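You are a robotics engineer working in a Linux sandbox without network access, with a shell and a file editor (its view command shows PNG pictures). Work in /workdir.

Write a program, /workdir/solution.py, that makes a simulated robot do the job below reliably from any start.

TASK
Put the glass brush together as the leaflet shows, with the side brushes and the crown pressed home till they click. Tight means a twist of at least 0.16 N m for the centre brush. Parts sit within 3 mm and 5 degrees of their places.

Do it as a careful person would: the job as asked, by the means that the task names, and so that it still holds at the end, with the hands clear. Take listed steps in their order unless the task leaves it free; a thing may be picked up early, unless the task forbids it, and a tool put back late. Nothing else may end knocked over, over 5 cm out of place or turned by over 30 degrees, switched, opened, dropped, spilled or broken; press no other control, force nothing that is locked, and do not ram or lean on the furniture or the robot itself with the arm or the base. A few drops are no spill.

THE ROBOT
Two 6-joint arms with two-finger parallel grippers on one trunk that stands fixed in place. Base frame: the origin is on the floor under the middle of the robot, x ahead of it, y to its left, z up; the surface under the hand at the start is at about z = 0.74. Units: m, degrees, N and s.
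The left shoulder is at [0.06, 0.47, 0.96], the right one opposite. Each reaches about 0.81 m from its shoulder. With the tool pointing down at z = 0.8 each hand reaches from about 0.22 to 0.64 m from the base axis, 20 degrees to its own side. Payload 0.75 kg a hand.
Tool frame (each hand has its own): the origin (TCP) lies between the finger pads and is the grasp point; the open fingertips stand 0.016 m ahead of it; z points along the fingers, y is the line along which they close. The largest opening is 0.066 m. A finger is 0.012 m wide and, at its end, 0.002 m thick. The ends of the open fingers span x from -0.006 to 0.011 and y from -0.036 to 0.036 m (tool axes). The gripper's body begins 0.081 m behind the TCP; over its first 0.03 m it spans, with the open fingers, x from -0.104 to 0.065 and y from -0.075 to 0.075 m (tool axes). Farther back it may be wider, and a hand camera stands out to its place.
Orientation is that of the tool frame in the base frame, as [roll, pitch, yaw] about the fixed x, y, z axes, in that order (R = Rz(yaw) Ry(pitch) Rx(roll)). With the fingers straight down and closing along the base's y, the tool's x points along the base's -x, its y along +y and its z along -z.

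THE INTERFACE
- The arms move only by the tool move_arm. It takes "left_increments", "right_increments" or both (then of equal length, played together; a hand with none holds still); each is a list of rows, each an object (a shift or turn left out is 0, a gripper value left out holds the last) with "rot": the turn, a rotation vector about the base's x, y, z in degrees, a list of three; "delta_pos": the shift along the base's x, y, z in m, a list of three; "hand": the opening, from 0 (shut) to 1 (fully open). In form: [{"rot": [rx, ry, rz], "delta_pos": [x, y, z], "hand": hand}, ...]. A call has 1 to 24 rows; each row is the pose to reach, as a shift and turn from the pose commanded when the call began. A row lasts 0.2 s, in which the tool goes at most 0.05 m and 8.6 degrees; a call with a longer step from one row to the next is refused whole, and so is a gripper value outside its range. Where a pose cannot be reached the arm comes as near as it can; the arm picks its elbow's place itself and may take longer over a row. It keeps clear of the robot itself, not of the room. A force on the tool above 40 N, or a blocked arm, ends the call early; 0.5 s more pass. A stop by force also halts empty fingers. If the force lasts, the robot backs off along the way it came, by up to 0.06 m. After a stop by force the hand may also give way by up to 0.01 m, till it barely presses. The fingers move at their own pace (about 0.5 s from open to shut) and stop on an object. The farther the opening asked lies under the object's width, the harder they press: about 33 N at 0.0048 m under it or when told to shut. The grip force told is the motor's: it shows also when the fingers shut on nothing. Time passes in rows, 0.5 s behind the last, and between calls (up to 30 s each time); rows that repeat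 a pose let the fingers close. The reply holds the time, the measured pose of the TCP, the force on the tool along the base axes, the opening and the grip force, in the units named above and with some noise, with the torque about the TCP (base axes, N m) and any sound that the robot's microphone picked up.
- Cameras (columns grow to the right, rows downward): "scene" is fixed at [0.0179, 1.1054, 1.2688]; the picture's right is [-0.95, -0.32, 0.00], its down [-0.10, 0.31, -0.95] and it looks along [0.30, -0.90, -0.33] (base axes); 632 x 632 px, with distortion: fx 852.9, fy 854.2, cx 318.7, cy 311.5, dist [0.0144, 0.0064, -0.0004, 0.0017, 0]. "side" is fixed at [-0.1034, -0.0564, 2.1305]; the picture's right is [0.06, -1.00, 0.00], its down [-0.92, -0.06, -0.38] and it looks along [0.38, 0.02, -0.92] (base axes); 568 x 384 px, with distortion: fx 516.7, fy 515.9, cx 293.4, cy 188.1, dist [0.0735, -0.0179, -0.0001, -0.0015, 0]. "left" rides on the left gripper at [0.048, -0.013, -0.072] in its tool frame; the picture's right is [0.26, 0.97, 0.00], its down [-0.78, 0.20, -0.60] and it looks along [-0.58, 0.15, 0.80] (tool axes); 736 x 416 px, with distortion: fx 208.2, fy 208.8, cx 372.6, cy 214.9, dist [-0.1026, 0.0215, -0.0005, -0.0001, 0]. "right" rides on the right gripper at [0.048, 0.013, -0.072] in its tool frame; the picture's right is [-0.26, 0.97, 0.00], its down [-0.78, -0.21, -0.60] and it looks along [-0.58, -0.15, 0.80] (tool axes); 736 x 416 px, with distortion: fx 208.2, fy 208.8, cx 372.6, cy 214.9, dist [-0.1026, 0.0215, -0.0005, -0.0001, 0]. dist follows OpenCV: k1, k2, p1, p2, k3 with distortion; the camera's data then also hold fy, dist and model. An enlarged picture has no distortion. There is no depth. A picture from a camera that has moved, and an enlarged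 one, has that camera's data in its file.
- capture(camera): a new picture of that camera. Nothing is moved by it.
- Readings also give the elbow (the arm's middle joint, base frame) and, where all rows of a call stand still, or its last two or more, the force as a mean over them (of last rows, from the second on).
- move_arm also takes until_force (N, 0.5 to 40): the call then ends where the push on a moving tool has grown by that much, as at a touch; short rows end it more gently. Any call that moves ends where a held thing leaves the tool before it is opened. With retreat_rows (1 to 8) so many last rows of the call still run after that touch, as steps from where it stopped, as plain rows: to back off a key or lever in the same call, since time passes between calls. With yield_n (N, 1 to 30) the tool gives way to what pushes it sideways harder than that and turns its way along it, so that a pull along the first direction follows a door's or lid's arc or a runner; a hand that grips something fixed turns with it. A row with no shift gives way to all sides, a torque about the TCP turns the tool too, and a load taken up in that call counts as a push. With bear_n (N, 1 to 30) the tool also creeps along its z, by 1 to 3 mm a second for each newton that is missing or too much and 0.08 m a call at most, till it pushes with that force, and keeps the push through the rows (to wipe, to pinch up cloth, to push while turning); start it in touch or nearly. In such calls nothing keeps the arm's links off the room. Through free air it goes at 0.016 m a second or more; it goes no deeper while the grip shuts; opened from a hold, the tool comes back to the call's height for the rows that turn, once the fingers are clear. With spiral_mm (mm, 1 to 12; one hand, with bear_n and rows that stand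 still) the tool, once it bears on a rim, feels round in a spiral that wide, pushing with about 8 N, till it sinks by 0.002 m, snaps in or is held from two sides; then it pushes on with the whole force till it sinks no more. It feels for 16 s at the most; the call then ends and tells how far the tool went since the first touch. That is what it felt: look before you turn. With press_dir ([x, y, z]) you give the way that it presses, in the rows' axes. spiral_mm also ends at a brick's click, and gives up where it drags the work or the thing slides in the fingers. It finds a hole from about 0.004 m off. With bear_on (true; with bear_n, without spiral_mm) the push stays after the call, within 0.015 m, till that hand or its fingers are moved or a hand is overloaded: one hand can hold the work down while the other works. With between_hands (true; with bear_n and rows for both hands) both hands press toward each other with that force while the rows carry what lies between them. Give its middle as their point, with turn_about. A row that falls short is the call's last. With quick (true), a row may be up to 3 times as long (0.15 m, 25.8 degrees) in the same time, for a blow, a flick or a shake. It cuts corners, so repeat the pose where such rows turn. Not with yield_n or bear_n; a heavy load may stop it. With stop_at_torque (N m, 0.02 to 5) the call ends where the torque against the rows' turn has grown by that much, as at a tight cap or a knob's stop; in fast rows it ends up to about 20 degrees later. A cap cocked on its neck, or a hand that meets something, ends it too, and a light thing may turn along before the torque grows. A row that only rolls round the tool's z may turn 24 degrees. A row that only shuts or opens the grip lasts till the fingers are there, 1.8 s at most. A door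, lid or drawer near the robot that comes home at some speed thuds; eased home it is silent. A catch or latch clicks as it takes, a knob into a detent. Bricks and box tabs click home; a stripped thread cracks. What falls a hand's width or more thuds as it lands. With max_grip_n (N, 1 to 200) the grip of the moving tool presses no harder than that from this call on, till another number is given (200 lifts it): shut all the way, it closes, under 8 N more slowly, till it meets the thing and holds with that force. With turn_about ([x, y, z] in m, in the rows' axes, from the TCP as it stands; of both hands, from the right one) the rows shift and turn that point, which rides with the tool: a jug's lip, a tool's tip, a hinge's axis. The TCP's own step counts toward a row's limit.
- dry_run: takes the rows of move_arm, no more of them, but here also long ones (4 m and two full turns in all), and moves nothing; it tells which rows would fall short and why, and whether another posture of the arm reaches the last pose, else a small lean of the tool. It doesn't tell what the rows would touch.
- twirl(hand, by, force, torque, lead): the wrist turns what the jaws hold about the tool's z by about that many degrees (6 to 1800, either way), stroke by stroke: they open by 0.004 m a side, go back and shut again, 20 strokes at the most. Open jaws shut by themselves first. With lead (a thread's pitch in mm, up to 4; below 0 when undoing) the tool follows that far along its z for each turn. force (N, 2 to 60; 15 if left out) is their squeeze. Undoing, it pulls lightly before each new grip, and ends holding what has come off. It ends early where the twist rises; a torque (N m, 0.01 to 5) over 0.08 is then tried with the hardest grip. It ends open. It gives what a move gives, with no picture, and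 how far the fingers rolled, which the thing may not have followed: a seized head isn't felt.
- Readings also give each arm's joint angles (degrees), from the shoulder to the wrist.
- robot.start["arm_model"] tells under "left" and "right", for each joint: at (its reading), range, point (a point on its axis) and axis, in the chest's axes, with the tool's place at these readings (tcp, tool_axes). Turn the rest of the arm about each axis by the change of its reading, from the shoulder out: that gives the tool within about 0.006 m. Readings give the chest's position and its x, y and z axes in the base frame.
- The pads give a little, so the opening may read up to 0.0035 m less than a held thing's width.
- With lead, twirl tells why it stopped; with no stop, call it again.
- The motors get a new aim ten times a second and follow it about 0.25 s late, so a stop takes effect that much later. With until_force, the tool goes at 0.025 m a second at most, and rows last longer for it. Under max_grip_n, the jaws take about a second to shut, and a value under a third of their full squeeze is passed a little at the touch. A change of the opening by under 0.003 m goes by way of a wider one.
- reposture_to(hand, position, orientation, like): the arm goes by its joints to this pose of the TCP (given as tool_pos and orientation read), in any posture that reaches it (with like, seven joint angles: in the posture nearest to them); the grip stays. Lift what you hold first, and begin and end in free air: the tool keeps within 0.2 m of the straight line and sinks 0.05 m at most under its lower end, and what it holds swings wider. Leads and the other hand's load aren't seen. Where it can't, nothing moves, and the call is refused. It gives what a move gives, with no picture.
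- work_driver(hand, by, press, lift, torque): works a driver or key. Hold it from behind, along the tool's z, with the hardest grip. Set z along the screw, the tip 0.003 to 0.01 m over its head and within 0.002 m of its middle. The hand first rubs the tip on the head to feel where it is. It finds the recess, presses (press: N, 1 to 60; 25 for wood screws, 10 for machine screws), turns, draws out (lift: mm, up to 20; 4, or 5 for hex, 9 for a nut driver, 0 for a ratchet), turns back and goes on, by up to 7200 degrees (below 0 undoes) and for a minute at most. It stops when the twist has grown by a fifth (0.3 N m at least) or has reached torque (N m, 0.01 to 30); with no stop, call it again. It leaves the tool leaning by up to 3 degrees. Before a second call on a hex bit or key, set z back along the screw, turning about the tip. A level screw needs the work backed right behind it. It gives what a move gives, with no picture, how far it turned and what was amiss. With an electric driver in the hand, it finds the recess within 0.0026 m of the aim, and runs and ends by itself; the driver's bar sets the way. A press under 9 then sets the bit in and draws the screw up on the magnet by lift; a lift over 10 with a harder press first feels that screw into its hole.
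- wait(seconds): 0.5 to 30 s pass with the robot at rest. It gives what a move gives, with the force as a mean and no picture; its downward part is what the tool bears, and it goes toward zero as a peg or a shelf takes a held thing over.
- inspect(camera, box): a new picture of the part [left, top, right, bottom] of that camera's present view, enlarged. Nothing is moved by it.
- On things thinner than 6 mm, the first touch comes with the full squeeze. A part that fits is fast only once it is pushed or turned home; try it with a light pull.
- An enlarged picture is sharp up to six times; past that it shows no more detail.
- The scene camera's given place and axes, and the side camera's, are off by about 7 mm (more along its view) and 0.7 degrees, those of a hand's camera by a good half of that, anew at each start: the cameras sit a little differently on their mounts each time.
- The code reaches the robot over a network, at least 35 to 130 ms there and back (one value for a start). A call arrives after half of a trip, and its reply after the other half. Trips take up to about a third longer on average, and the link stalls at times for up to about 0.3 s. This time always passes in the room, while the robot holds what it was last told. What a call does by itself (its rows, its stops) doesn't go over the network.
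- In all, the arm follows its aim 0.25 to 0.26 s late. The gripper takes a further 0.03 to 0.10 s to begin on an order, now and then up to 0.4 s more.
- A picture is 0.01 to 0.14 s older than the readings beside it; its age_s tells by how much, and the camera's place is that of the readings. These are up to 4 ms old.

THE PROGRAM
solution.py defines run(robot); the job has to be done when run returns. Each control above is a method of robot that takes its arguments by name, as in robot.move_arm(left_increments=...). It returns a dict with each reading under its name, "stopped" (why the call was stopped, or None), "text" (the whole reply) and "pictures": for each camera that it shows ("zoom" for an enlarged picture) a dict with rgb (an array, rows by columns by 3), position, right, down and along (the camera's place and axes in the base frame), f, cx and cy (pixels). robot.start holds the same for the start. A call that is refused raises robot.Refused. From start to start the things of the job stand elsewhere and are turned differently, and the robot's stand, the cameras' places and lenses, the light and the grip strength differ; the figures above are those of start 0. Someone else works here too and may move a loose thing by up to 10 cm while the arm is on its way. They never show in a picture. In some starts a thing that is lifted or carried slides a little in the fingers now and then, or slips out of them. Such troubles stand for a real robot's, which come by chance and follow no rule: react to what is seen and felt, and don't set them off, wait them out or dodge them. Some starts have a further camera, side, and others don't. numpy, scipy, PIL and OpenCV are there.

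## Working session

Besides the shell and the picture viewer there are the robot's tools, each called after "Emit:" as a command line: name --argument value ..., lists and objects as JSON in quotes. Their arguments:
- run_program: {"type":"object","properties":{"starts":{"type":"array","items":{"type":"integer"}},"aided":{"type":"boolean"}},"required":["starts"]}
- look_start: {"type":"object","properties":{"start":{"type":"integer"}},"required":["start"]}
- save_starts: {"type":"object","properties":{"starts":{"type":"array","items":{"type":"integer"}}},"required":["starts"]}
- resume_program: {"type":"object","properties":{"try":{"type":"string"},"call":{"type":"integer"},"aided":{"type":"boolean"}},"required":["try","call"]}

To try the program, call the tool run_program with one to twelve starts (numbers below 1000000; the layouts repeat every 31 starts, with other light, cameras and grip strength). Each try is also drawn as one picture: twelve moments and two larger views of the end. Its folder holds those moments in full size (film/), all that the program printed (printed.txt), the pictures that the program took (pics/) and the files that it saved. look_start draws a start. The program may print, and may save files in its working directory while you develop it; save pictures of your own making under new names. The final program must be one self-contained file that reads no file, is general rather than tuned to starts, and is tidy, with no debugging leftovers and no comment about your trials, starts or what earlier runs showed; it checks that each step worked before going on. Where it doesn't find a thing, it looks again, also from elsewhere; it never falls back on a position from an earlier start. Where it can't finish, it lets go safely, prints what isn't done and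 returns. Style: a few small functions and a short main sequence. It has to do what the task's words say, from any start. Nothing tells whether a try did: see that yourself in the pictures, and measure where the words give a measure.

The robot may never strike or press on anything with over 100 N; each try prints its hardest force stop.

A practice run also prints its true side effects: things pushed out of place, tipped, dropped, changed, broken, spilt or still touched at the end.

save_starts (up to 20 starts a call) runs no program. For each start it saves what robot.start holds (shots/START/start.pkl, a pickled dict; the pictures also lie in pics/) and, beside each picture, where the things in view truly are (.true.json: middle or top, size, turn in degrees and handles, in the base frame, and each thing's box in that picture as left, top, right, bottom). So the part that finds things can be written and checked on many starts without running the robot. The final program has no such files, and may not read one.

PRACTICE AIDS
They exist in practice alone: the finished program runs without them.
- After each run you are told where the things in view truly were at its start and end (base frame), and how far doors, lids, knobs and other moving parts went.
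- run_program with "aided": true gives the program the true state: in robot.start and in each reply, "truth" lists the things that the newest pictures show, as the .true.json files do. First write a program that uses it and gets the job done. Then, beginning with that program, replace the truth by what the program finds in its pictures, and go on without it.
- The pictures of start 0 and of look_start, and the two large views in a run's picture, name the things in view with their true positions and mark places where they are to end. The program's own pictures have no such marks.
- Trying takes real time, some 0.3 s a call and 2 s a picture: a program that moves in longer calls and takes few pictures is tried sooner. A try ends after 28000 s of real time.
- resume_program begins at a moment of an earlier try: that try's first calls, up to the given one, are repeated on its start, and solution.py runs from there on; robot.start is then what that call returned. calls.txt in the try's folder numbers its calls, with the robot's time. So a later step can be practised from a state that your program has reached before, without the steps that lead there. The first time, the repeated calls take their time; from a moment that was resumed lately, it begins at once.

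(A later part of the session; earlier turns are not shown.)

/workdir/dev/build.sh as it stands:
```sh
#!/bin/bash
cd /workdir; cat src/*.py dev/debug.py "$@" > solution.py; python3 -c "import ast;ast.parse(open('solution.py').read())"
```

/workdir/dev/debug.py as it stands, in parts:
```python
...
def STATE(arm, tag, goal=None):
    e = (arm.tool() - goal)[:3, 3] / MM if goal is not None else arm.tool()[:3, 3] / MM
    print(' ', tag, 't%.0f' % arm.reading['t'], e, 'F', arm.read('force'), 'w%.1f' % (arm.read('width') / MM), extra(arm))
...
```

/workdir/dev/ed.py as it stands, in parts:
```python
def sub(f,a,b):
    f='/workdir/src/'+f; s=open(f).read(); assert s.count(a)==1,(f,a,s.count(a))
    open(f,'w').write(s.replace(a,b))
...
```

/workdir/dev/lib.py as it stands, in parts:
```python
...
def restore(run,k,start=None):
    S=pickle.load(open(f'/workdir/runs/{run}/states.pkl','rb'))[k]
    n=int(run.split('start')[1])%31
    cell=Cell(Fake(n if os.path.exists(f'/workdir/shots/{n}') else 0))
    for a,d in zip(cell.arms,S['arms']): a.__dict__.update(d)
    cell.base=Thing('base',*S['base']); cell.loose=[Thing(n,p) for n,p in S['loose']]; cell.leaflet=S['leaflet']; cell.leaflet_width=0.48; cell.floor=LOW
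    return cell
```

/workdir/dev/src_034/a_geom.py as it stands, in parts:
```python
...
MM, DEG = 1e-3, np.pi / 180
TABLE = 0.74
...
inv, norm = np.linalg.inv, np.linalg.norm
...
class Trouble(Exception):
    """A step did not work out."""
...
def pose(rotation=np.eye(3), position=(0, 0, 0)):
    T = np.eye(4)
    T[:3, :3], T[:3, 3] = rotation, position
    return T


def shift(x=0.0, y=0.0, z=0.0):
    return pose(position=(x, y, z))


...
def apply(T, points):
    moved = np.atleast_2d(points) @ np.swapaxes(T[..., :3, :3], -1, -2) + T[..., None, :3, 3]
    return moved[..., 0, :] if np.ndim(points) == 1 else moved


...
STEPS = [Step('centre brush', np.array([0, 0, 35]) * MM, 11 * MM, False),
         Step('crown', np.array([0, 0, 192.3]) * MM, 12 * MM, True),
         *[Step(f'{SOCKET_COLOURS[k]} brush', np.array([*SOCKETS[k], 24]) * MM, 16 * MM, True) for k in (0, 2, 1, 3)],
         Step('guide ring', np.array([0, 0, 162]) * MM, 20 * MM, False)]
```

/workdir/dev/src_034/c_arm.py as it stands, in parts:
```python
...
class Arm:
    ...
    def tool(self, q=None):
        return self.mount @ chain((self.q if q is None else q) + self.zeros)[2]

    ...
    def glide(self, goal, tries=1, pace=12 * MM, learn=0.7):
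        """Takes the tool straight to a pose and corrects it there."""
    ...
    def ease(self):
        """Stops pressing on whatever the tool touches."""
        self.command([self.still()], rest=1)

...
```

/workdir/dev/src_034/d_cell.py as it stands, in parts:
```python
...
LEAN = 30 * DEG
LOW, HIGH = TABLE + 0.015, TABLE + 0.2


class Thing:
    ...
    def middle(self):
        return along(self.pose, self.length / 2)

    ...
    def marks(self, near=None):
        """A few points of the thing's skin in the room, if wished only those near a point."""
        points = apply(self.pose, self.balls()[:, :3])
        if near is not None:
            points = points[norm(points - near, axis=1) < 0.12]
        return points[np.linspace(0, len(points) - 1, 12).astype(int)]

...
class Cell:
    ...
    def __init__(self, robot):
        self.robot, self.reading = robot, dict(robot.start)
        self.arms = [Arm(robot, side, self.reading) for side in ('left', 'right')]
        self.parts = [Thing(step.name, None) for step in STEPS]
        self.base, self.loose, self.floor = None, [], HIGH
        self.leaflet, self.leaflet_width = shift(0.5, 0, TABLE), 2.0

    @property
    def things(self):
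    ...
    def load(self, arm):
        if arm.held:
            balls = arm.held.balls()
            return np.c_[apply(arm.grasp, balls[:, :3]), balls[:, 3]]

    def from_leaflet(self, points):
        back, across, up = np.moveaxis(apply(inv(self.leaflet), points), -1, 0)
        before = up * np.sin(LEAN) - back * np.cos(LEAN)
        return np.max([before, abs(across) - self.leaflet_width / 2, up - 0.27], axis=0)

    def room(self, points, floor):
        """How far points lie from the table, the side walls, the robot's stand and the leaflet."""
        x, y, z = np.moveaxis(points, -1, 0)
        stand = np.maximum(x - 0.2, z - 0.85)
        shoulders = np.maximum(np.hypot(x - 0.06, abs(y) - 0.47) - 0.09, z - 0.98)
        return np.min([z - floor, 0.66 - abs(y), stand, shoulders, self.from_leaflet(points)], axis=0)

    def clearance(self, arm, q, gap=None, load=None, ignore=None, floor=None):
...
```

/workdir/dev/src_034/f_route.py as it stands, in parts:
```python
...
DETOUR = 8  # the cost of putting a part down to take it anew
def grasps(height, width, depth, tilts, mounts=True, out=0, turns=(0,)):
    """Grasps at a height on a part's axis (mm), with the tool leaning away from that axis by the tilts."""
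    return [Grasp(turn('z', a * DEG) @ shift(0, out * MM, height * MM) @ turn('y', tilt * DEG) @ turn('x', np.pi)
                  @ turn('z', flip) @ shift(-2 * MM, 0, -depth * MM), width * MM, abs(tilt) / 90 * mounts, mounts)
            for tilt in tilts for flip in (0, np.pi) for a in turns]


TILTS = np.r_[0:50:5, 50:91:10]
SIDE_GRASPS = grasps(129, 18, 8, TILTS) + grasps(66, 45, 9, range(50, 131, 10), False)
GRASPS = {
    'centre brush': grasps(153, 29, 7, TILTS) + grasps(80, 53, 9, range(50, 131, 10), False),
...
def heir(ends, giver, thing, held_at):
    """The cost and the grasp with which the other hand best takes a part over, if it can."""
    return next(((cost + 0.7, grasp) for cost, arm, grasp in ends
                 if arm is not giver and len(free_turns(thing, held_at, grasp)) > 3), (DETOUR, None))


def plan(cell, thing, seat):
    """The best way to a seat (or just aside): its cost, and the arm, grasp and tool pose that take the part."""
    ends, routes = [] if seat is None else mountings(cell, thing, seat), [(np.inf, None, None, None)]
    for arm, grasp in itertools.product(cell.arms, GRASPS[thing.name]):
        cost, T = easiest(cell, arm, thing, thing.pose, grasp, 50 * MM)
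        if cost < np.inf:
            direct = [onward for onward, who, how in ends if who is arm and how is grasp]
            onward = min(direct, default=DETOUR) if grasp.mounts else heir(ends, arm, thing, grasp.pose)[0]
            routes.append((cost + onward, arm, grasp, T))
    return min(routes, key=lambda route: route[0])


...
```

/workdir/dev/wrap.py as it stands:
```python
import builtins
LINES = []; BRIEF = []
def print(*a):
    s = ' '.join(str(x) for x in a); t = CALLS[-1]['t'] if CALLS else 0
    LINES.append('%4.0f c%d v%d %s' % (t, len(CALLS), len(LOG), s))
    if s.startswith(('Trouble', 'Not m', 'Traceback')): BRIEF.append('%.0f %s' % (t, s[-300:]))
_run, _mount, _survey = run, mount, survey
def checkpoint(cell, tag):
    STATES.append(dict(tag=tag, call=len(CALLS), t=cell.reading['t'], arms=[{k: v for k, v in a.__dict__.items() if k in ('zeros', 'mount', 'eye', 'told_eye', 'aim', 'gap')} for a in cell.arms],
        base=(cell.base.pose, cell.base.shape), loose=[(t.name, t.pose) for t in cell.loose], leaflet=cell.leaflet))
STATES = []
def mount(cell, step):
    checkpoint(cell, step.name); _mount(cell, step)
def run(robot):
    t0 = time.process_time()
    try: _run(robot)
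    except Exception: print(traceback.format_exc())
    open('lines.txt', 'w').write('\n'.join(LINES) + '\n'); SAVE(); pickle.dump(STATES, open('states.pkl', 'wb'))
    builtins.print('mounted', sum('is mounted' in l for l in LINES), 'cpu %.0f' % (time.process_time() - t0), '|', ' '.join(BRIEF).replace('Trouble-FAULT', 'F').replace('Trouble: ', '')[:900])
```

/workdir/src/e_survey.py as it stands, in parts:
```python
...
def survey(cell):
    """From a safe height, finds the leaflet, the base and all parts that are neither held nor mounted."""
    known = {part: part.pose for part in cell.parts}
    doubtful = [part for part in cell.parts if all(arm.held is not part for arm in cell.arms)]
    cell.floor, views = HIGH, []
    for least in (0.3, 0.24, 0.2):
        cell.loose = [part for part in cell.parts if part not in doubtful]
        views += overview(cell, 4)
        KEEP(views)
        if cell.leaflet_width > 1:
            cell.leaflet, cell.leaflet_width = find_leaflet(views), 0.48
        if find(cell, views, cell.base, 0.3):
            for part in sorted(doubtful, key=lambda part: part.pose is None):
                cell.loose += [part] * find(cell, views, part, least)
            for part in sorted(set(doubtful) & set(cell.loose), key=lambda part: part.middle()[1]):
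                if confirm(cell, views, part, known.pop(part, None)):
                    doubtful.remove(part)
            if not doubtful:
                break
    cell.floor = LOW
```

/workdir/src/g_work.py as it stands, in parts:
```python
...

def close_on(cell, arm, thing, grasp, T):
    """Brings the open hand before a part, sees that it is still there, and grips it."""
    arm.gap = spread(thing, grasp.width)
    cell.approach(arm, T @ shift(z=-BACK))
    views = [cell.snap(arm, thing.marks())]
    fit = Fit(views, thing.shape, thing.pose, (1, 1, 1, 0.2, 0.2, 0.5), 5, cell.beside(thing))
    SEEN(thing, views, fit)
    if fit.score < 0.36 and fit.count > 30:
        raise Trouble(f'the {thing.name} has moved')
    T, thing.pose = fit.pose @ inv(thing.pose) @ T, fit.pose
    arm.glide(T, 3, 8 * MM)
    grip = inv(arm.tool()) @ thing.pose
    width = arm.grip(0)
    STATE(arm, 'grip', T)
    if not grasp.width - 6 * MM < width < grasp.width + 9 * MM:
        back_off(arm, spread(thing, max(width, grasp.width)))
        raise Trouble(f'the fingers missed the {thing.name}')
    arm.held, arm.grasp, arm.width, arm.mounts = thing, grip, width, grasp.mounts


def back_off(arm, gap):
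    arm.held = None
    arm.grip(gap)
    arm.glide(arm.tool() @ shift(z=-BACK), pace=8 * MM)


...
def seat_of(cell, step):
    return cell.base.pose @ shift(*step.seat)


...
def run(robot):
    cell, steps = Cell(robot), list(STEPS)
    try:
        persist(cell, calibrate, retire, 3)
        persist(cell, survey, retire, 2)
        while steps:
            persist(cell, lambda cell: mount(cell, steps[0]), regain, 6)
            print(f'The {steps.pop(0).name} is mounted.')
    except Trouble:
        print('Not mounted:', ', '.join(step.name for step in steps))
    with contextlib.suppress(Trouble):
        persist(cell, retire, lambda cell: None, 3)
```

View /tmp/a.png

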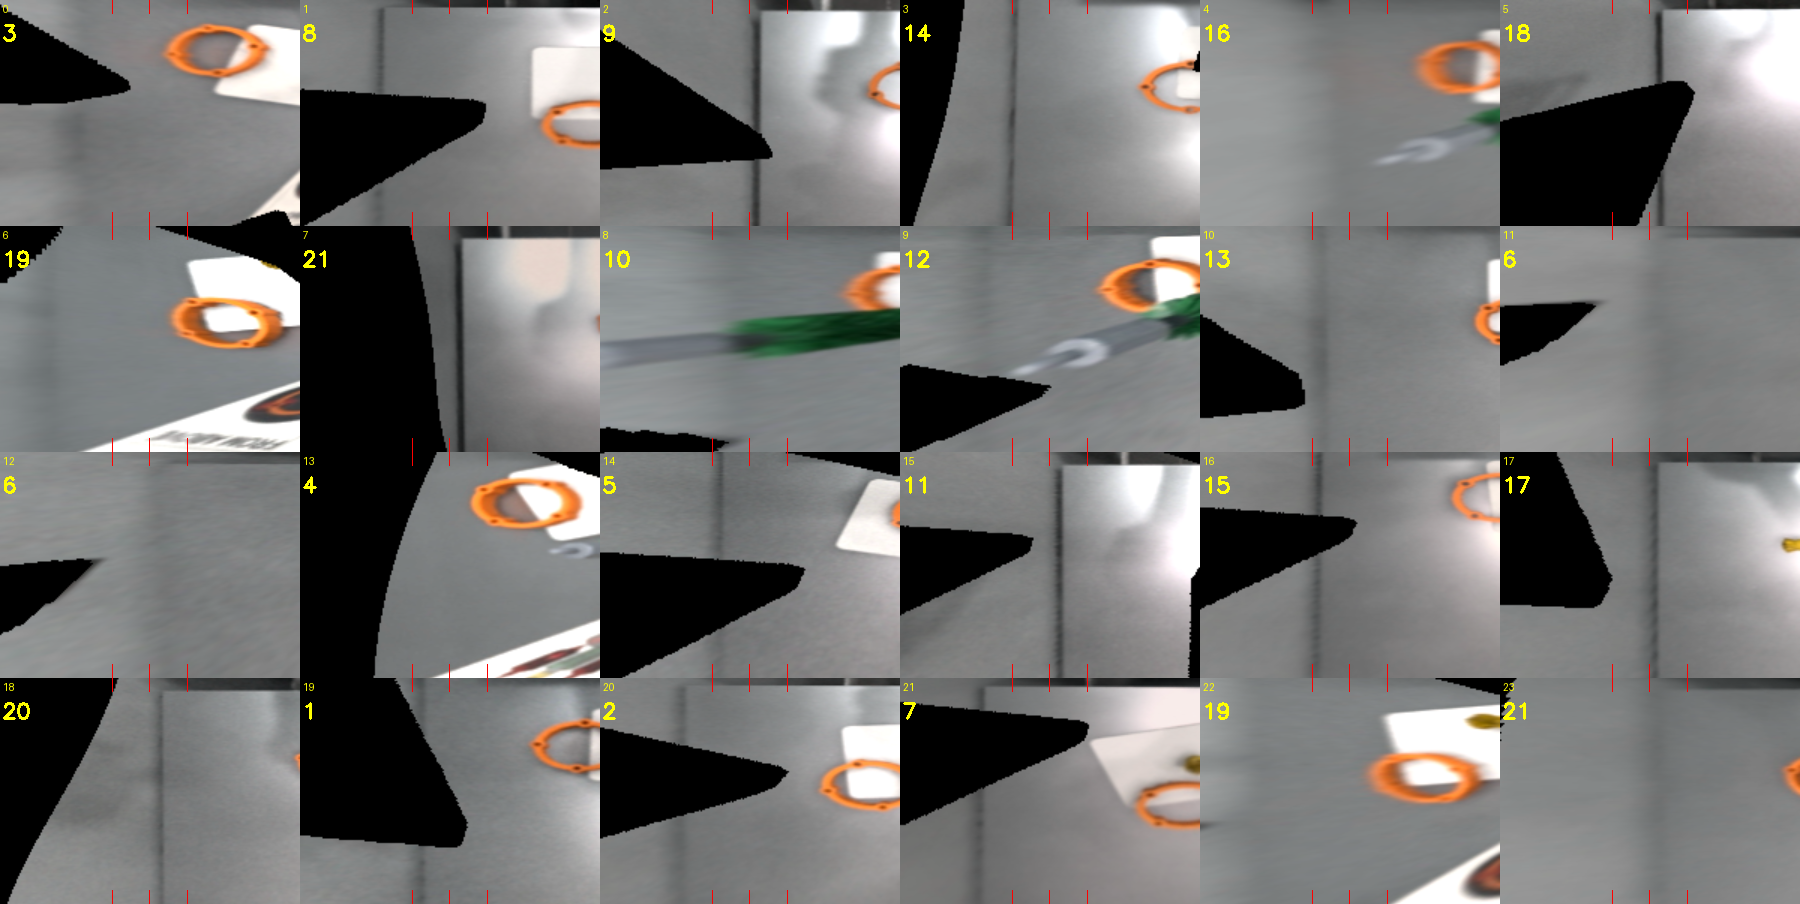

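```bash
cd /workdir && export PYTHONPATH=$PYTHONPATH:dev && python3 - <<'P'
from ed import *
sub('d_cell.py',"LOW, HIGH = TABLE + 0.015, TABLE + 0.2\n","LOW, HIGH = TABLE + 0.015, TABLE + 0.2\nWALL = 0.628\n")
sub('d_cell.py',"""        self.leaflet, self.leaflet_width = shift(0.5, 0, TABLE), 2.0
""","""        self.leaflet, self.leaflet_width = shift(0.5, 0, TABLE), 2.0
        self.walls, self.snags = (-WALL, WALL), []
""")
sub('d_cell.py','''        """How far points lie from the table, the side walls, the robot's stand and the leaflet."""''',
 '''        """How far points lie from the table, the walls, the robot's stand, the leaflet and what the fingers met."""''')
sub('d_cell.py',"""        return np.min([z - floor, 0.66 - abs(y), stand, shoulders, self.from_leaflet(points)], axis=0)
""","""        fixed = [z - floor, y - self.walls[0], self.walls[1] - y, stand, shoulders, self.from_leaflet(points)]
        return np.min(fixed + [norm(points - snag, axis=-1) - 11 * MM for snag in self.snags], axis=0)
""")
sub('e_survey.py',"""                break
    cell.floor = LOW
""","""                break
    across = np.concatenate([thing.marks()[:, 1] for thing in cell.things])
    cell.floor, cell.walls = LOW, (min(-WALL, across.min() - 10 * MM), max(WALL, across.max() + 10 * MM))
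""")
sub('f_route.py',"SIDE_GRASPS = grasps(129, 18, 8, TILTS) + grasps(66, 45, 9, range(50, 131, 10), False)",
"""SIDE_GRASPS = grasps(129, 18, 8, TILTS) + grasps(66, 45, 9, range(50, 131, 10), False)
SIDE_GRASPS += [grasp._replace(cost=0.5) for z in (44, 90) for grasp in grasps(z, 45, 9, range(60, 121, 15), False)]""")
sub('f_route.py',"onward = min(direct, default=DETOUR) if grasp.mounts else heir(ends, arm, thing, grasp.pose)[0]",
"passed = DETOUR if grasp.mounts else grasp.cost + heir(ends, arm, thing, grasp.pose)[0]\n            onward = min(direct, default=passed)")
sub('g_work.py',"""    arm.glide(T, 3, 8 * MM)
    grip = inv(arm.tool()) @ thing.pose
""","""    reach_in(cell, arm, T)
    grip = inv(arm.tool()) @ thing.pose
""")
sub('g_work.py',"def close_on(",'''def reach_in(cell, arm, T):
    """Takes the open hand to its grasp; if something stops it short, notes that place and backs off."""
    with contextlib.suppress(Trouble):
        arm.glide(T, 3, 8 * MM)
    if (inv(T) @ arm.tool())[2, 3] < -5 * MM:
        STATE(arm, 'snag', T)
        tips = apply(arm.tool(), np.array([(0, side * arm.gap / 2, 18 * MM) for side in (-1, 1)]))
        cell.snags += [tip for tip in tips if tip[2] < TABLE + 0.06]
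        arm.ease()
        back_off(arm, arm.gap)
        raise Trouble(f'something is in the way of the {arm.side} hand')


def close_on(''')
sub('g_work.py',"regain, 6)","regain, 8)")
P
cat > /tmp/t.py <<'P'
from lib import *
cell=restore('034_start42',4)
print([t.name for t in cell.loose])
C=pickle.load(open('runs/034_start42/calls.pkl','rb'))
b=min([t for t in cell.loose if t.name=='blue brush'],key=lambda t:t.middle()[2])
def show(b):
  for st in STEPS[4:6]:
    t=time.time(); c,arm,g,T=plan(cell,b,seat_of(cell,st))
    print('%.1f'%c, arm and (arm.side,round(np.arccos(-g.pose[2,2])/DEG),g.mounts,apply(g.pose,np.array([0.002,0,0.009]))[2].round(3),'roll %.2f'%T[2,1]),'%.1fs'%(time.time()-t))
  return T
show(b)
T=C[381]['tool']
for k in range(3):
    cell.snags+=list(apply(T,np.array([(0,s*.0315,.018) for s in (-1,1)])))
    T=show(b)
    if T is None: break
    T=T@shift(z=-.009)
cell=restore('034_start42',-1)
b=min([t for t in cell.loose if t.name=='blue brush'],key=lambda t:t.middle()[2]); print(b.marks()[:,1].min()); 
cell.walls=(min(-WALL,b.marks()[:,1].min()-.01),WALL); print(cell.walls); show(b)
P
python3 /tmp/t.py; cat /tmp/stress.py; for r in runs/03[124]*; do grep -B3 -E " grip t[0-9]+ \[[^]]* [4-9]\.[0-9]?\] F" $r/lines.txt | cut -c1-120 | sed "s#^#$r #"; done
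```

```text
['blue brush', 'blue brush', 'guide ring']
1.5 ('left', 80, False, np.float64(0.066), 'roll 0.21') 1.0s
1.5 ('left', 80, True, np.float64(0.129), 'roll 0.21') 1.1s
2.0 ('left', 75, False, np.float64(0.09), 'roll 0.10') 0.8s
1.5 ('left', 80, True, np.float64(0.129), 'roll 0.21') 1.1s
2.0 ('left', 75, False, np.float64(0.09), 'roll 0.10') 0.8s
2.3 ('left', 75, False, np.float64(0.09), 'roll 0.10') 1.1s
11.4 ('left', 75, False, np.float64(0.044), 'roll 0.67') 0.9s
11.7 ('left', 75, False, np.float64(0.044), 'roll 0.67') 1.1s
-0.6124496428927025
(-0.628, 0.628)
7.6 ('right', 80, True, np.float64(0.129), 'roll -0.41') 0.6s
8.2 ('right', 90, True, np.float64(0.129), 'roll 0.50') 0.8s
from lib import *
from multiprocessing import Pool
exec(open(sys.argv[1]).read()) if len(sys.argv)>1 else None
runs=[d[5:] for d in sorted(glob.glob('runs/018_start*')+glob.glob('runs/019_start*')+glob.glob('runs/023_start*')+glob.glob('runs/017_start*')) if os.path.exists(d+'/states.pkl')]
def case(seed):
    r=np.random.default_rng(seed); run=runs[r.integers(len(runs))]
    S=pickle.load(open(f'/workdir/runs/{run}/states.pkl','rb')); k=r.integers(min(len(S),7))
    if [s['tag'] for s in S[:k+1]]!=[s.name for s in STEPS[:k+1]]: return None
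    cell=restore(run,k); step=STEPS[k]
    th=[t for t in cell.loose if t.name==step.name][0]
    for _ in range(100):
        P=th.pose
        if 'brush' in th.name:
            P=resting_poses(th)[0 if r.random()<0.35 else 1+r.integers(36)]
            P=shift(*th.middle()[:2],-3*MM)@P
        else: P=shift(*th.middle())@turn('z',r.uniform(0,6.3))@shift(*-th.middle())@P
        P=shift(*r.uniform(-0.07,0.07,2))@P
        pts=apply(P,th.balls()[:,:3]); m=along(P,th.length/2)
        if min([o.distance(pts).min() for o in cell.beside(th)])>0.015 and cell.from_leaflet(pts).min()>0.015 and 0.3<m[0]<0.6 and -0.55<m[1]<0.4: break
    else: return None
    th.pose=P
    t0=time.process_time(); cost,arm,g,T=plan(cell,th,seat_of(cell,step))
    return seed,run,int(k),th.name,m,P[:3,2],cost,(arm.side,g.mounts,round(np.arccos(-g.pose[2,2])/DEG),round(abs(T[2,1]),2)) if arm else None,time.process_time()-t0
with Pool(os.cpu_count()) as p: R=[x for x in p.map(case,range(500)) if x]
print(len(R),'none',sum(x[6]==np.inf for x in R),'detour',sum(DETOUR<x[6]<np.inf for x in R),'rolled',sum(x[7][3]>0.3 for x in R if x[7]),'time %.1f'%np.mean([x[8] for x in R]))
for x in R:
    if x[6]>DETOUR: print(*x[:6],'%.1f'%x[6],x[7])
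runs/032_start34 1167 c345 v55  find blue b 2 [472.7 160.1 771. ] up-0.00 s0.68 327
runs/032_start34 1167 c345 v57 take blue brush left 90 False
runs/032_start34 1178 c348 v57  see blue b 1 mid [-0.3  0.2  0.4] rot [ 0.1 -0.  -0. ] s0.74 n246
runs/032_start34 1185 c352 v58   grip t1185 [ 3.4 -1.6  7.6] F [-7.2  5.  12.4] w44.6 
runs/032_start75  655 c207 v27  find crown 2 [ 315.  -195.1  758.8] up1.00 s0.70 140
runs/032_start75  655 c207 v29 take crown right 5 True
runs/032_start75  667 c210 v29  see crown 1 mid [ 0.7  0.2 -0.8] rot [-0.  0. -0.] s0.55 n62
runs/032_start75  674 c214 v30   grip t674 [3.3 0.9 4.5] F [ 2.2 -0.3 18.6] w31.3 
runs/034_start42 1236 c376 v65  find blue b 2 [535.9 208.3 770.8] up0.01 s0.67 357
runs/034_start42 1236 c376 v67 take blue brush left 80 False
runs/034_start42 1249 c379 v67  see blue b 1 mid [-0.  -0.2  0.3] rot [ 0.1 -0.   0. ] s0.70 n204
runs/034_start42 1256 c383 v68   grip t1256 [ 5.6 -2.6  9.3] F [ 0.  -0.7 14.2] w43.8 
```

```bash
cd /workdir && export PYTHONPATH=$PYTHONPATH:dev && python3 /tmp/stress.py 2>&1 | cut -c1-200 | tail -30; cat dev/faults.py; echo ------; cat dev/faults2.py; dev/build.sh dev/wrap.py
```

```text
384 none 0 detour 1 rolled 1 time 0.7
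54 018_start12 1 crown [ 0.42 -0.23  0.76] [-0.23 -0.16 -0.96] 8.3 ('right', False, 160, np.float64(0.16))
# ---- synthetic faults
KINDS = ['before', 'after', 'drop', 'slide', 'putdown', 'nopress', 'base', 'room']
FAULT = dict(kind=None, plan=None, k=-1, step=None)
frng = None
def due(kind):
    if FAULT['kind'] == kind:
        FAULT['kind'] = None; print('Trouble-FAULT', kind, FAULT['step'].name); return True
def jog(thing, far):
    a = frng.uniform(0, 2 * np.pi); m = thing.middle()
    thing.pose = shift(far * np.cos(a), far * np.sin(a)) @ shift(*m) @ turn('z', frng.uniform(-20, 20) * DEG) @ shift(*-m) @ thing.pose
_mount2, _locate, _take, _set_in, _press = mount, locate, take, set_in, press
def mount(cell, step):
    global frng
    if FAULT['plan'] is None:
        frng = np.random.default_rng(int(abs(cell.robot.start['left_tool_pos'][0]) * 1e4) + SALT)
        FAULT['plan'] = list(frng.permutation(KINDS * 2)[:7])
    if step is not FAULT['step']:
        FAULT['k'] += 1; FAULT['step'] = step; FAULT['kind'] = FAULT['plan'][FAULT['k']]
    _mount2(cell, step)
def locate(cell, arm, thing):
    if due('before'): jog(thing, frng.uniform(0.03, 0.1))
    _locate(cell, arm, thing)
    if due('after'): jog(thing, frng.uniform(0.02, 0.08))
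def take(cell, thing, seat=None):
    if due('room'): return None
    arm = _take(cell, thing, seat)
    if arm and due('drop'):
        arm.grip(OPEN); arm.grip(0)
    if arm and due('slide'):
        pads = shift(z=8 * MM); arm.grasp = pads @ turn('y', frng.choice([-1, 1]) * frng.uniform(8, 20) * DEG) @ shift(frng.uniform(-5, 5) * MM, 0, frng.uniform(-8, 0) * MM) @ inv(pads) @ arm.grasp
    if arm and due('base'): jog(cell.base, frng.uniform(0.01, 0.05))
    return arm
def set_in(cell, arm, step):
    if due('putdown'):
        name = arm.held.name; put_down(cell, arm); raise Trouble('test put down of the ' + name)
    _set_in(cell, arm, step)
def press(arm, T, clicks):
    if clicks and due('nopress'): return True
    return _press(arm, T, clicks)
SALT = 0
------
# ---- synthetic faults
KINDS = ['early', 'early', 'deaf', 'putdown']
FAULT = dict(kind=None, plan=None, k=-1, step=None)
frng = None
def due(kind):
    if FAULT['kind'] == kind:
        FAULT['kind'] = None; print('Trouble-FAULT', kind, FAULT['step'].name); return True
def jog(thing, far):
    a = frng.uniform(0, 2 * np.pi); m = thing.middle()
    thing.pose = shift(far * np.cos(a), far * np.sin(a)) @ shift(*m) @ turn('z', frng.uniform(-20, 20) * DEG) @ shift(*-m) @ thing.pose
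_mount2, _locate, _take, _set_in, _press = mount, locate, take, set_in, press
def mount(cell, step):
    global frng
    if FAULT['plan'] is None:
        frng = np.random.default_rng(int(abs(cell.robot.start['left_tool_pos'][0]) * 1e4) + SALT)
        FAULT['plan'] = list(frng.permutation(KINDS * 2)[:7])
    if step is not FAULT['step']:
        FAULT['k'] += 1; FAULT['step'] = step; FAULT['kind'] = FAULT['plan'][FAULT['k']]
    _mount2(cell, step)
def locate(cell, arm, thing):
    if due('before'): jog(thing, frng.uniform(0.03, 0.1))
    _locate(cell, arm, thing)
    if due('after'): jog(thing, frng.uniform(0.02, 0.08))
def take(cell, thing, seat=None):
    if due('room'): return None
    arm = _take(cell, thing, seat)
    if arm and due('drop'):
        arm.grip(OPEN); arm.grip(0)
    if arm and due('slide'):
        pads = shift(z=8 * MM); arm.grasp = pads @ turn('y', frng.choice([-1, 1]) * frng.uniform(8, 20) * DEG) @ shift(frng.uniform(-5, 5) * MM, 0, frng.uniform(-8, 0) * MM) @ inv(pads) @ arm.grasp
    if arm and due('base'): jog(cell.base, frng.uniform(0.01, 0.05))
    return arm
def set_in(cell, arm, step):
    if due('putdown'):
        name = arm.held.name; put_down(cell, arm); raise Trouble('test put down of the ' + name)
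    _set_in(cell, arm, step)
def press(arm, T, clicks):
    if clicks and due('nopress'): return True
    return _press(arm, T, clicks)
SALT = 0

_dip = dip
def dip(arm, T):
    ok = _dip(arm, T)
    if ok and due('early'):
        let_go(arm); raise Trouble('test early release')
    return ok
_set_in2 = set_in
def set_in(cell, arm, step):
    _set_in2(cell, arm, step)
    if step.clicks and due('deaf'): arm.clicked = False
```

Emit:
run_program --starts '[42,34,75,73,65,106,78,80,107,105,71,70]' --aided true

```text
start 42: the program ran to its end; ended at 1785 s after 634 calls; force stops 0; side effects: none; picture: runs/035_start42/film.png
truly, at the start (base frame, m): brush base middle [0.39, -0.009, 0.763], turned 4.0 degrees; guide ring middle [0.535, -0.36, 0.754], turned -152.0 degrees; centre brush middle [0.479, -0.164, 0.835], turned -91.0 degrees; crown brush middle [0.518, 0.029, 0.759], turned 94.0 degrees; side brush middle [0.375, 0.331, 0.771], turned -93.0 degrees; side brush middle [0.573, 0.335, 0.819], turned -114.0 degrees; side brush middle [0.529, 0.208, 0.771], turned -162.0 degrees; side brush middle [0.554, 0.097, 0.819], turned 122.0 degrees; side brush board middle [0.45, 0.245, 0.753], turned -92.0 degrees; centre brush board middle [0.444, -0.29, 0.752], turned -85.0 degrees
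truly, at the end (base frame, m): brush base middle [0.388, -0.006, 0.763], turned 0.0 degrees; guide ring middle [0.388, -0.005, 0.908], turned -90.0 degrees; centre brush middle [0.388, -0.006, 0.857], turned -78.0 degrees; crown brush middle [0.388, -0.006, 0.951], turned 55.0 degrees; side brush middle [0.347, -0.047, 0.843], turned -105.0 degrees; side brush middle [0.347, 0.035, 0.843], turned -142.0 degrees; side brush middle [0.429, -0.047, 0.843], turned 38.0 degrees; side brush middle [0.429, 0.035, 0.843], turned 48.0 degrees; centre brush board middle [0.444, -0.29, 0.752], turned -85.0 degrees; side brush board middle [0.461, 0.234, 0.753], turned -93.0 degrees
mounted 7 cpu 162 | 1280 something is in the way of the left hand.

start 34: the program ran to its end; ended at 1687 s after 600 calls; force stops 0; side effects: none; picture: runs/035_start34/film.png
truly, at the start (base frame, m): brush base middle [0.405, -0.11, 0.763], turned -90.0 degrees; guide ring middle [0.337, -0.546, 0.752], turned -36.0 degrees; centre brush middle [0.413, -0.315, 0.835], turned 1.0 degrees; crown brush middle [0.462, -0.238, 0.759], turned 109.0 degrees; side brush middle [0.416, 0.244, 0.819], turned -63.0 degrees; side brush middle [0.467, 0.164, 0.771], turned -30.0 degrees; side brush middle [0.467, 0.041, 0.77], turned 158.0 degrees; side brush middle [0.354, 0.023, 0.819], turned -21.0 degrees; side brush board middle [0.385, 0.14, 0.753], turned -90.0 degrees; glass brush leaflet middle [0.677, -0.2, 0.873], turned -82.0 degrees
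truly, at the end (base frame, m): brush base middle [0.406, -0.111, 0.763], turned -91.0 degrees; guide ring middle [0.406, -0.11, 0.908], turned -91.0 degrees; centre brush middle [0.406, -0.111, 0.857], turned 33.0 degrees; crown brush middle [0.406, -0.111, 0.951], turned 129.0 degrees; side brush middle [0.365, -0.069, 0.843], turned -15.0 degrees; side brush middle [0.364, -0.151, 0.843], turned 123.0 degrees; side brush middle [0.447, -0.071, 0.843], turned 13.0 degrees; side brush middle [0.446, -0.153, 0.843], turned 47.0 degrees; centre brush board middle [0.387, -0.411, 0.752], turned -105.0 degrees
mounted 7 cpu 147 |

start 75: the program ran to its end; ended at 1749 s after 641 calls; force stops 0; side effects: none; picture: runs/035_start75/film.png
truly, at the start (base frame, m): brush base middle [0.405, -0.06, 0.763], turned -90.0 degrees; guide ring middle [0.455, -0.412, 0.754], turned -170.0 degrees; centre brush middle [0.545, -0.287, 0.827], turned -9.0 degrees; crown brush middle [0.317, -0.196, 0.759], turned -129.0 degrees; side brush middle [0.471, 0.151, 0.819], turned -94.0 degrees; side brush middle [0.47, 0.066, 0.819], turned 76.0 degrees; side brush middle [0.491, 0.243, 0.819], turned 167.0 degrees; side brush middle [0.392, 0.278, 0.771], turned 166.0 degrees; side brush board middle [0.375, 0.206, 0.753], turned -93.0 degrees; centre brush board middle [0.385, -0.34, 0.752], turned -90.0 degrees; glass brush leaflet middle [0.687, 0.008, 0.873], turned -99.0 degrees
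truly, at the end (base frame, m): brush base middle [0.401, -0.055, 0.763], turned -94.0 degrees; guide ring middle [0.401, -0.055, 0.908], turned -94.0 degrees; centre brush middle [0.401, -0.055, 0.857], turned -3.0 degrees; crown brush middle [0.401, -0.055, 0.951], turned -14.0 degrees; side brush middle [0.363, -0.011, 0.843], turned -105.0 degrees; side brush middle [0.445, -0.017, 0.843], turned 51.0 degrees; side brush middle [0.357, -0.093, 0.843], turned -128.0 degrees; side brush middle [0.439, -0.099, 0.843], turned 25.0 degrees; centre brush board middle [0.385, -0.34, 0.752], turned -90.0 degrees; side brush board middle [0.374, 0.206, 0.753], turned -93.0 degrees
mounted 7 cpu 168 | 809 the crown has moved.

start 73: the program ran to its end; ended at 1972 s after 701 calls; force stops 0; side effects: none; picture: runs/035_start73/film.png
truly, at the start (base frame, m): brush base middle [0.39, -0.009, 0.763], turned 4.0 degrees; guide ring middle [0.535, -0.36, 0.754], turned -152.0 degrees; centre brush middle [0.479, -0.164, 0.835], turned -91.0 degrees; crown brush middle [0.518, 0.029, 0.759], turned 94.0 degrees; side brush middle [0.375, 0.331, 0.771], turned -93.0 degrees; side brush middle [0.573, 0.335, 0.819], turned -114.0 degrees; side brush middle [0.529, 0.208, 0.771], turned -162.0 degrees; side brush middle [0.554, 0.097, 0.819], turned 122.0 degrees; side brush board middle [0.45, 0.245, 0.753], turned -92.0 degrees; centre brush board middle [0.444, -0.29, 0.752], turned -85.0 degrees; glass brush leaflet middle [0.762, 0.008, 0.873], turned -86.0 degrees
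truly, at the end (base frame, m): brush base middle [0.389, -0.01, 0.763], turned 4.0 degrees; guide ring middle [0.39, -0.009, 0.908], turned -86.0 degrees; centre brush middle [0.389, -0.01, 0.857], turned -91.0 degrees; crown brush middle [0.389, -0.01, 0.951], turned 58.0 degrees; side brush middle [0.352, -0.054, 0.843], turned -156.0 degrees; side brush middle [0.433, -0.047, 0.843], turned -125.0 degrees; side brush middle [0.345, 0.028, 0.843], turned 75.0 degrees; side brush middle [0.427, 0.034, 0.843], turned 53.0 degrees; centre brush board middle [0.444, -0.29, 0.752], turned -85.0 degrees; side brush board middle [0.458, 0.24, 0.753], turned -92.0 degrees
mounted 7 cpu 195 | 1335 something is in the way of the left hand. 1459 something is in the way of the left hand.

start 65: the program ran to its end; ended at 1684 s after 592 calls; force stops 0; side effects: none; picture: runs/035_start65/film.png
truly, at the start (base frame, m): brush base middle [0.405, -0.11, 0.763], turned -90.0 degrees; guide ring middle [0.337, -0.546, 0.752], turned -36.0 degrees; centre brush middle [0.413, -0.315, 0.835], turned 1.0 degrees; crown brush middle [0.462, -0.238, 0.759], turned 109.0 degrees; side brush middle [0.416, 0.244, 0.819], turned -63.0 degrees; side brush middle [0.467, 0.164, 0.771], turned -30.0 degrees; side brush middle [0.467, 0.041, 0.77], turned 158.0 degrees; side brush middle [0.354, 0.023, 0.819], turned -21.0 degrees; side brush board middle [0.385, 0.14, 0.753], turned -90.0 degrees; centre brush board middle [0.387, -0.411, 0.752], turned -105.0 degrees; glass brush leaflet middle [0.677, -0.2, 0.873], turned -82.0 degrees
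truly, at the end (base frame, m): brush base middle [0.405, -0.11, 0.763], turned -90.0 degrees; guide ring middle [0.405, -0.11, 0.908], turned -90.0 degrees; centre brush middle [0.405, -0.11, 0.857], turned 12.0 degrees; crown brush middle [0.405, -0.11, 0.951], turned 129.0 degrees; side brush middle [0.364, -0.069, 0.843], turned -17.0 degrees; side brush middle [0.446, -0.069, 0.843], turned -26.0 degrees; side brush middle [0.364, -0.151, 0.843], turned -51.0 degrees; side brush middle [0.446, -0.151, 0.843], turned 56.0 degrees; centre brush board middle [0.387, -0.411, 0.752], turned -105.0 degrees
mounted 7 cpu 157 | 1179 something is in the way of the left hand.

start 106: the program ran to its end; ended at 1648 s after 591 calls; force stops 0; side effects: none; picture: runs/035_start106/film.png
truly, at the start (base frame, m): brush base middle [0.405, -0.06, 0.763], turned -90.0 degrees; guide ring middle [0.455, -0.412, 0.754], turned -170.0 degrees; centre brush middle [0.545, -0.287, 0.827], turned -9.0 degrees; crown brush middle [0.317, -0.196, 0.759], turned -129.0 degrees; side brush middle [0.471, 0.151, 0.819], turned -94.0 degrees; side brush middle [0.47, 0.066, 0.819], turned 76.0 degrees; side brush middle [0.491, 0.243, 0.819], turned 167.0 degrees; side brush middle [0.392, 0.278, 0.771], turned 166.0 degrees; centre brush board middle [0.385, -0.34, 0.752], turned -90.0 degrees; side brush board middle [0.375, 0.206, 0.753], turned -93.0 degrees; glass brush leaflet middle [0.687, 0.008, 0.873], turned -99.0 degrees
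truly, at the end (base frame, m): brush base middle [0.403, -0.056, 0.763], turned -94.0 degrees; guide ring middle [0.403, -0.056, 0.908], turned -94.0 degrees; centre brush middle [0.403, -0.056, 0.857], turned -6.0 degrees; crown brush middle [0.403, -0.056, 0.951], turned 18.0 degrees; side brush middle [0.364, -0.012, 0.843], turned -106.0 degrees; side brush middle [0.446, -0.018, 0.843], turned 52.0 degrees; side brush middle [0.359, -0.094, 0.843], turned -128.0 degrees; side brush middle [0.441, -0.099, 0.843], turned 168.0 degrees; centre brush board middle [0.381, -0.338, 0.752], turned -89.0 degrees; side brush board middle [0.376, 0.208, 0.753], turned -92.0 degrees
mounted 7 cpu 149 |

start 78: the program ran to its end; ended at 2011 s after 667 calls; force stops 0; side effects: none; picture: runs/035_start78/film.png
truly, at the start (base frame, m): brush base middle [0.451, -0.037, 0.763], turned -159.0 degrees; guide ring middle [0.361, -0.479, 0.753], turned 28.0 degrees; centre brush middle [0.419, -0.274, 0.835], turned -94.0 degrees; crown brush middle [0.382, -0.187, 0.759], turned -70.0 degrees; side brush middle [0.352, 0.139, 0.829], turned -86.0 degrees; side brush middle [0.508, 0.212, 0.819], turned -147.0 degrees; side brush middle [0.396, 0.21, 0.771], turned 21.0 degrees; side brush middle [0.391, 0.316, 0.819], turned 94.0 degrees; side brush board middle [0.396, 0.19, 0.753], turned -86.0 degrees; centre brush board middle [0.369, -0.351, 0.752], turned -94.0 degrees; glass brush leaflet middle [0.687, -0.046, 0.873], turned -90.0 degrees
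truly, at the end (base frame, m): brush base middle [0.449, -0.035, 0.763], turned -158.0 degrees; guide ring middle [0.448, -0.036, 0.908], turned -158.0 degrees; centre brush middle [0.449, -0.035, 0.857], turned -38.0 degrees; crown brush middle [0.449, -0.035, 0.951], turned -9.0 degrees; side brush middle [0.426, -0.089, 0.843], turned -61.0 degrees; side brush middle [0.395, -0.013, 0.843], turned -146.0 degrees; side brush middle [0.502, -0.058, 0.843], turned 49.0 degrees; side brush middle [0.471, 0.018, 0.843], turned 133.0 degrees; centre brush board middle [0.369, -0.351, 0.752], turned -94.0 degrees; side brush board middle [0.396, 0.19, 0.753], turned -86.0 degrees
mounted 7 cpu 253 | 966 the crown is not where it was seen.

start 80: the program ran to its end; ended at 1792 s after 629 calls; force stops 0; side effects: none; picture: runs/035_start80/film.png
truly, at the start (base frame, m): brush base middle [0.46, -0.013, 0.763], turned -133.0 degrees; guide ring middle [0.516, -0.357, 0.754], turned 94.0 degrees; centre brush middle [0.383, -0.321, 0.835], turned 137.0 degrees; crown brush middle [0.599, -0.225, 0.759], turned 86.0 degrees; side brush middle [0.545, 0.182, 0.819], turned 52.0 degrees; side brush middle [0.474, 0.353, 0.819], turned -101.0 degrees; side brush middle [0.55, 0.346, 0.819], turned 129.0 degrees; side brush middle [0.548, 0.266, 0.819], turned -58.0 degrees; centre brush board middle [0.43, -0.295, 0.752], turned -88.0 degrees; glass brush leaflet middle [0.758, -0.059, 0.873], turned -88.0 degrees; folded teal t-shirt middle [0.574, 0.876, 0.769], turned -89.0 degrees; folded teal t-shirt middle [0.591, 0.881, 0.749], turned -91.0 degrees
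truly, at the end (base frame, m): brush base middle [0.46, -0.013, 0.763], turned -133.0 degrees; guide ring middle [0.46, -0.013, 0.908], turned 137.0 degrees; centre brush middle [0.46, -0.013, 0.857], turned 74.0 degrees; crown brush middle [0.46, -0.013, 0.951], turned 106.0 degrees; side brush middle [0.462, -0.071, 0.843], turned -96.0 degrees; side brush middle [0.518, -0.011, 0.843], turned 117.0 degrees; side brush middle [0.402, -0.015, 0.843], turned 89.0 degrees; side brush middle [0.458, 0.045, 0.843], turned -128.0 degrees; centre brush board middle [0.43, -0.295, 0.752], turned -88.0 degrees; side brush board middle [0.435, 0.24, 0.753], turned -90.0 degrees
mounted 7 cpu 146 |

start 107: the program ran to its end; ended at 1814 s after 636 calls; force stops 0; side effects: none; picture: runs/035_start107/film.png
truly, at the start (base frame, m): brush base middle [0.426, -0.053, 0.763], turned -83.0 degrees; guide ring middle [0.435, -0.452, 0.752], turned 45.0 degrees; centre brush middle [0.395, -0.245, 0.835], turned -173.0 degrees; crown brush middle [0.281, -0.158, 0.759], turned -154.0 degrees; side brush middle [0.415, 0.323, 0.819], turned 72.0 degrees; side brush middle [0.52, 0.151, 0.819], turned -149.0 degrees; side brush middle [0.413, 0.107, 0.771], turned 65.0 degrees; side brush middle [0.499, 0.278, 0.819], turned -93.0 degrees; side brush board middle [0.385, 0.19, 0.753], turned -90.0 degrees; centre brush board middle [0.372, -0.346, 0.752], turned -91.0 degrees; glass brush leaflet middle [0.703, -0.174, 0.873], turned -77.0 degrees
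truly, at the end (base frame, m): brush base middle [0.423, -0.052, 0.763], turned -85.0 degrees; guide ring middle [0.424, -0.052, 0.908], turned -175.0 degrees; centre brush middle [0.423, -0.052, 0.857], turned -162.0 degrees; crown brush middle [0.423, -0.052, 0.951], turned 91.0 degrees; side brush middle [0.468, -0.09, 0.843], turned -66.0 degrees; side brush middle [0.461, -0.008, 0.843], turned 176.0 degrees; side brush middle [0.386, -0.097, 0.843], turned -176.0 degrees; side brush middle [0.379, -0.015, 0.843], turned -120.0 degrees; centre brush board middle [0.372, -0.346, 0.752], turned -91.0 degrees; side brush board middle [0.386, 0.189, 0.753], turned -90.0 degrees
mounted 7 cpu 150 | 851 the crown has moved.

start 105: the program ran to its end; ended at 1755 s after 638 calls; force stops 0; side effects: none; picture: runs/035_start105/film.png
truly, at the start (base frame, m): brush base middle [0.405, -0.11, 0.763], turned -90.0 degrees; guide ring middle [0.347, -0.483, 0.754], turned -40.0 degrees; centre brush middle [0.311, -0.273, 0.835], turned 67.0 degrees; crown brush middle [0.479, -0.242, 0.759], turned 157.0 degrees; side brush middle [0.313, 0.154, 0.773], turned 26.0 degrees; side brush middle [0.306, 0.366, 0.763], turned 35.0 degrees; side brush middle [0.375, 0.02, 0.819], turned 149.0 degrees; side brush middle [0.434, 0.27, 0.763], turned -85.0 degrees; side brush board middle [0.386, 0.141, 0.753], turned -90.0 degrees; centre brush board middle [0.313, -0.378, 0.752], turned -87.0 degrees; glass brush leaflet middle [0.693, -0.1, 0.873], turned -101.0 degrees
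truly, at the end (base frame, m): brush base middle [0.405, -0.11, 0.763], turned -90.0 degrees; guide ring middle [0.405, -0.11, 0.908], turned -90.0 degrees; centre brush middle [0.405, -0.11, 0.857], turned 79.0 degrees; crown brush middle [0.405, -0.11, 0.951], turned 178.0 degrees; side brush middle [0.446, -0.152, 0.843], turned -41.0 degrees; side brush middle [0.364, -0.151, 0.843], turned 115.0 degrees; side brush middle [0.447, -0.07, 0.843], turned 175.0 degrees; side brush middle [0.365, -0.069, 0.843], turned -158.0 degrees; centre brush board middle [0.313, -0.378, 0.752], turned -87.0 degrees
mounted 7 cpu 154 |

start 71: the program ran to its end; ended at 1584 s after 582 calls; force stops 0; side effects: none; picture: runs/035_start71/film.png
truly, at the start (base frame, m): brush base middle [0.478, 0.01, 0.763], turned -54.0 degrees; guide ring middle [0.432, -0.428, 0.753], turned -25.0 degrees; centre brush middle [0.485, -0.247, 0.835], turned -141.0 degrees; crown brush middle [0.575, -0.221, 0.759], turned -51.0 degrees; side brush middle [0.358, 0.238, 0.771], turned 128.0 degrees; side brush middle [0.578, 0.204, 0.819], turned 94.0 degrees; side brush middle [0.457, 0.38, 0.819], turned 65.0 degrees; side brush middle [0.54, 0.351, 0.819], turned -13.0 degrees; side brush board middle [0.435, 0.24, 0.753], turned -90.0 degrees; centre brush board middle [0.435, -0.29, 0.752], turned -90.0 degrees
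truly, at the end (base frame, m): brush base middle [0.482, 0.009, 0.763], turned -57.0 degrees; guide ring middle [0.483, 0.01, 0.908], turned 123.0 degrees; centre brush middle [0.482, 0.009, 0.857], turned -77.0 degrees; crown brush middle [0.482, 0.009, 0.951], turned -62.0 degrees; side brush middle [0.539, -0.003, 0.843], turned 20.0 degrees; side brush middle [0.494, 0.066, 0.843], turned 40.0 degrees; side brush middle [0.47, -0.047, 0.843], turned -2.0 degrees; side brush middle [0.425, 0.021, 0.843], turned -13.0 degrees; centre brush board middle [0.435, -0.29, 0.752], turned -90.0 degrees; side brush board middle [0.435, 0.24, 0.753], turned -90.0 degrees
mounted 7 cpu 126 |

start 70: the program ran to its end; ended at 1612 s after 576 calls; force stops 0; side effects: none; picture: runs/035_start70/film.png
truly, at the start (base frame, m): brush base middle [0.436, -0.113, 0.763], turned -90.0 degrees; guide ring middle [0.529, -0.457, 0.753], turned -176.0 degrees; centre brush middle [0.576, -0.311, 0.827], turned -135.0 degrees; crown brush middle [0.371, -0.305, 0.767], turned 12.0 degrees; side brush middle [0.394, 0.247, 0.819], turned 94.0 degrees; side brush middle [0.536, 0.251, 0.819], turned -34.0 degrees; side brush middle [0.486, 0.032, 0.819], turned -42.0 degrees; side brush middle [0.571, 0.138, 0.819], turned -173.0 degrees; centre brush board middle [0.424, -0.411, 0.752], turned -90.0 degrees; folded teal t-shirt middle [0.574, 0.776, 0.769], turned -89.0 degrees; folded teal t-shirt middle [0.591, 0.781, 0.749], turned -91.0 degrees; glass brush leaflet middle [0.757, -0.159, 0.873], turned -81.0 degrees
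truly, at the end (base frame, m): brush base middle [0.436, -0.112, 0.763], turned -90.0 degrees; guide ring middle [0.437, -0.113, 0.908], turned 0.0 degrees; centre brush middle [0.436, -0.112, 0.857], turned -129.0 degrees; crown brush middle [0.436, -0.112, 0.951], turned 27.0 degrees; side brush middle [0.477, -0.154, 0.843], turned 133.0 degrees; side brush middle [0.477, -0.072, 0.843], turned -122.0 degrees; side brush middle [0.395, -0.153, 0.843], turned -46.0 degrees; side brush middle [0.395, -0.071, 0.843], turned 172.0 degrees; centre brush board middle [0.424, -0.411, 0.752], turned -90.0 degrees
mounted 7 cpu 133 |
```

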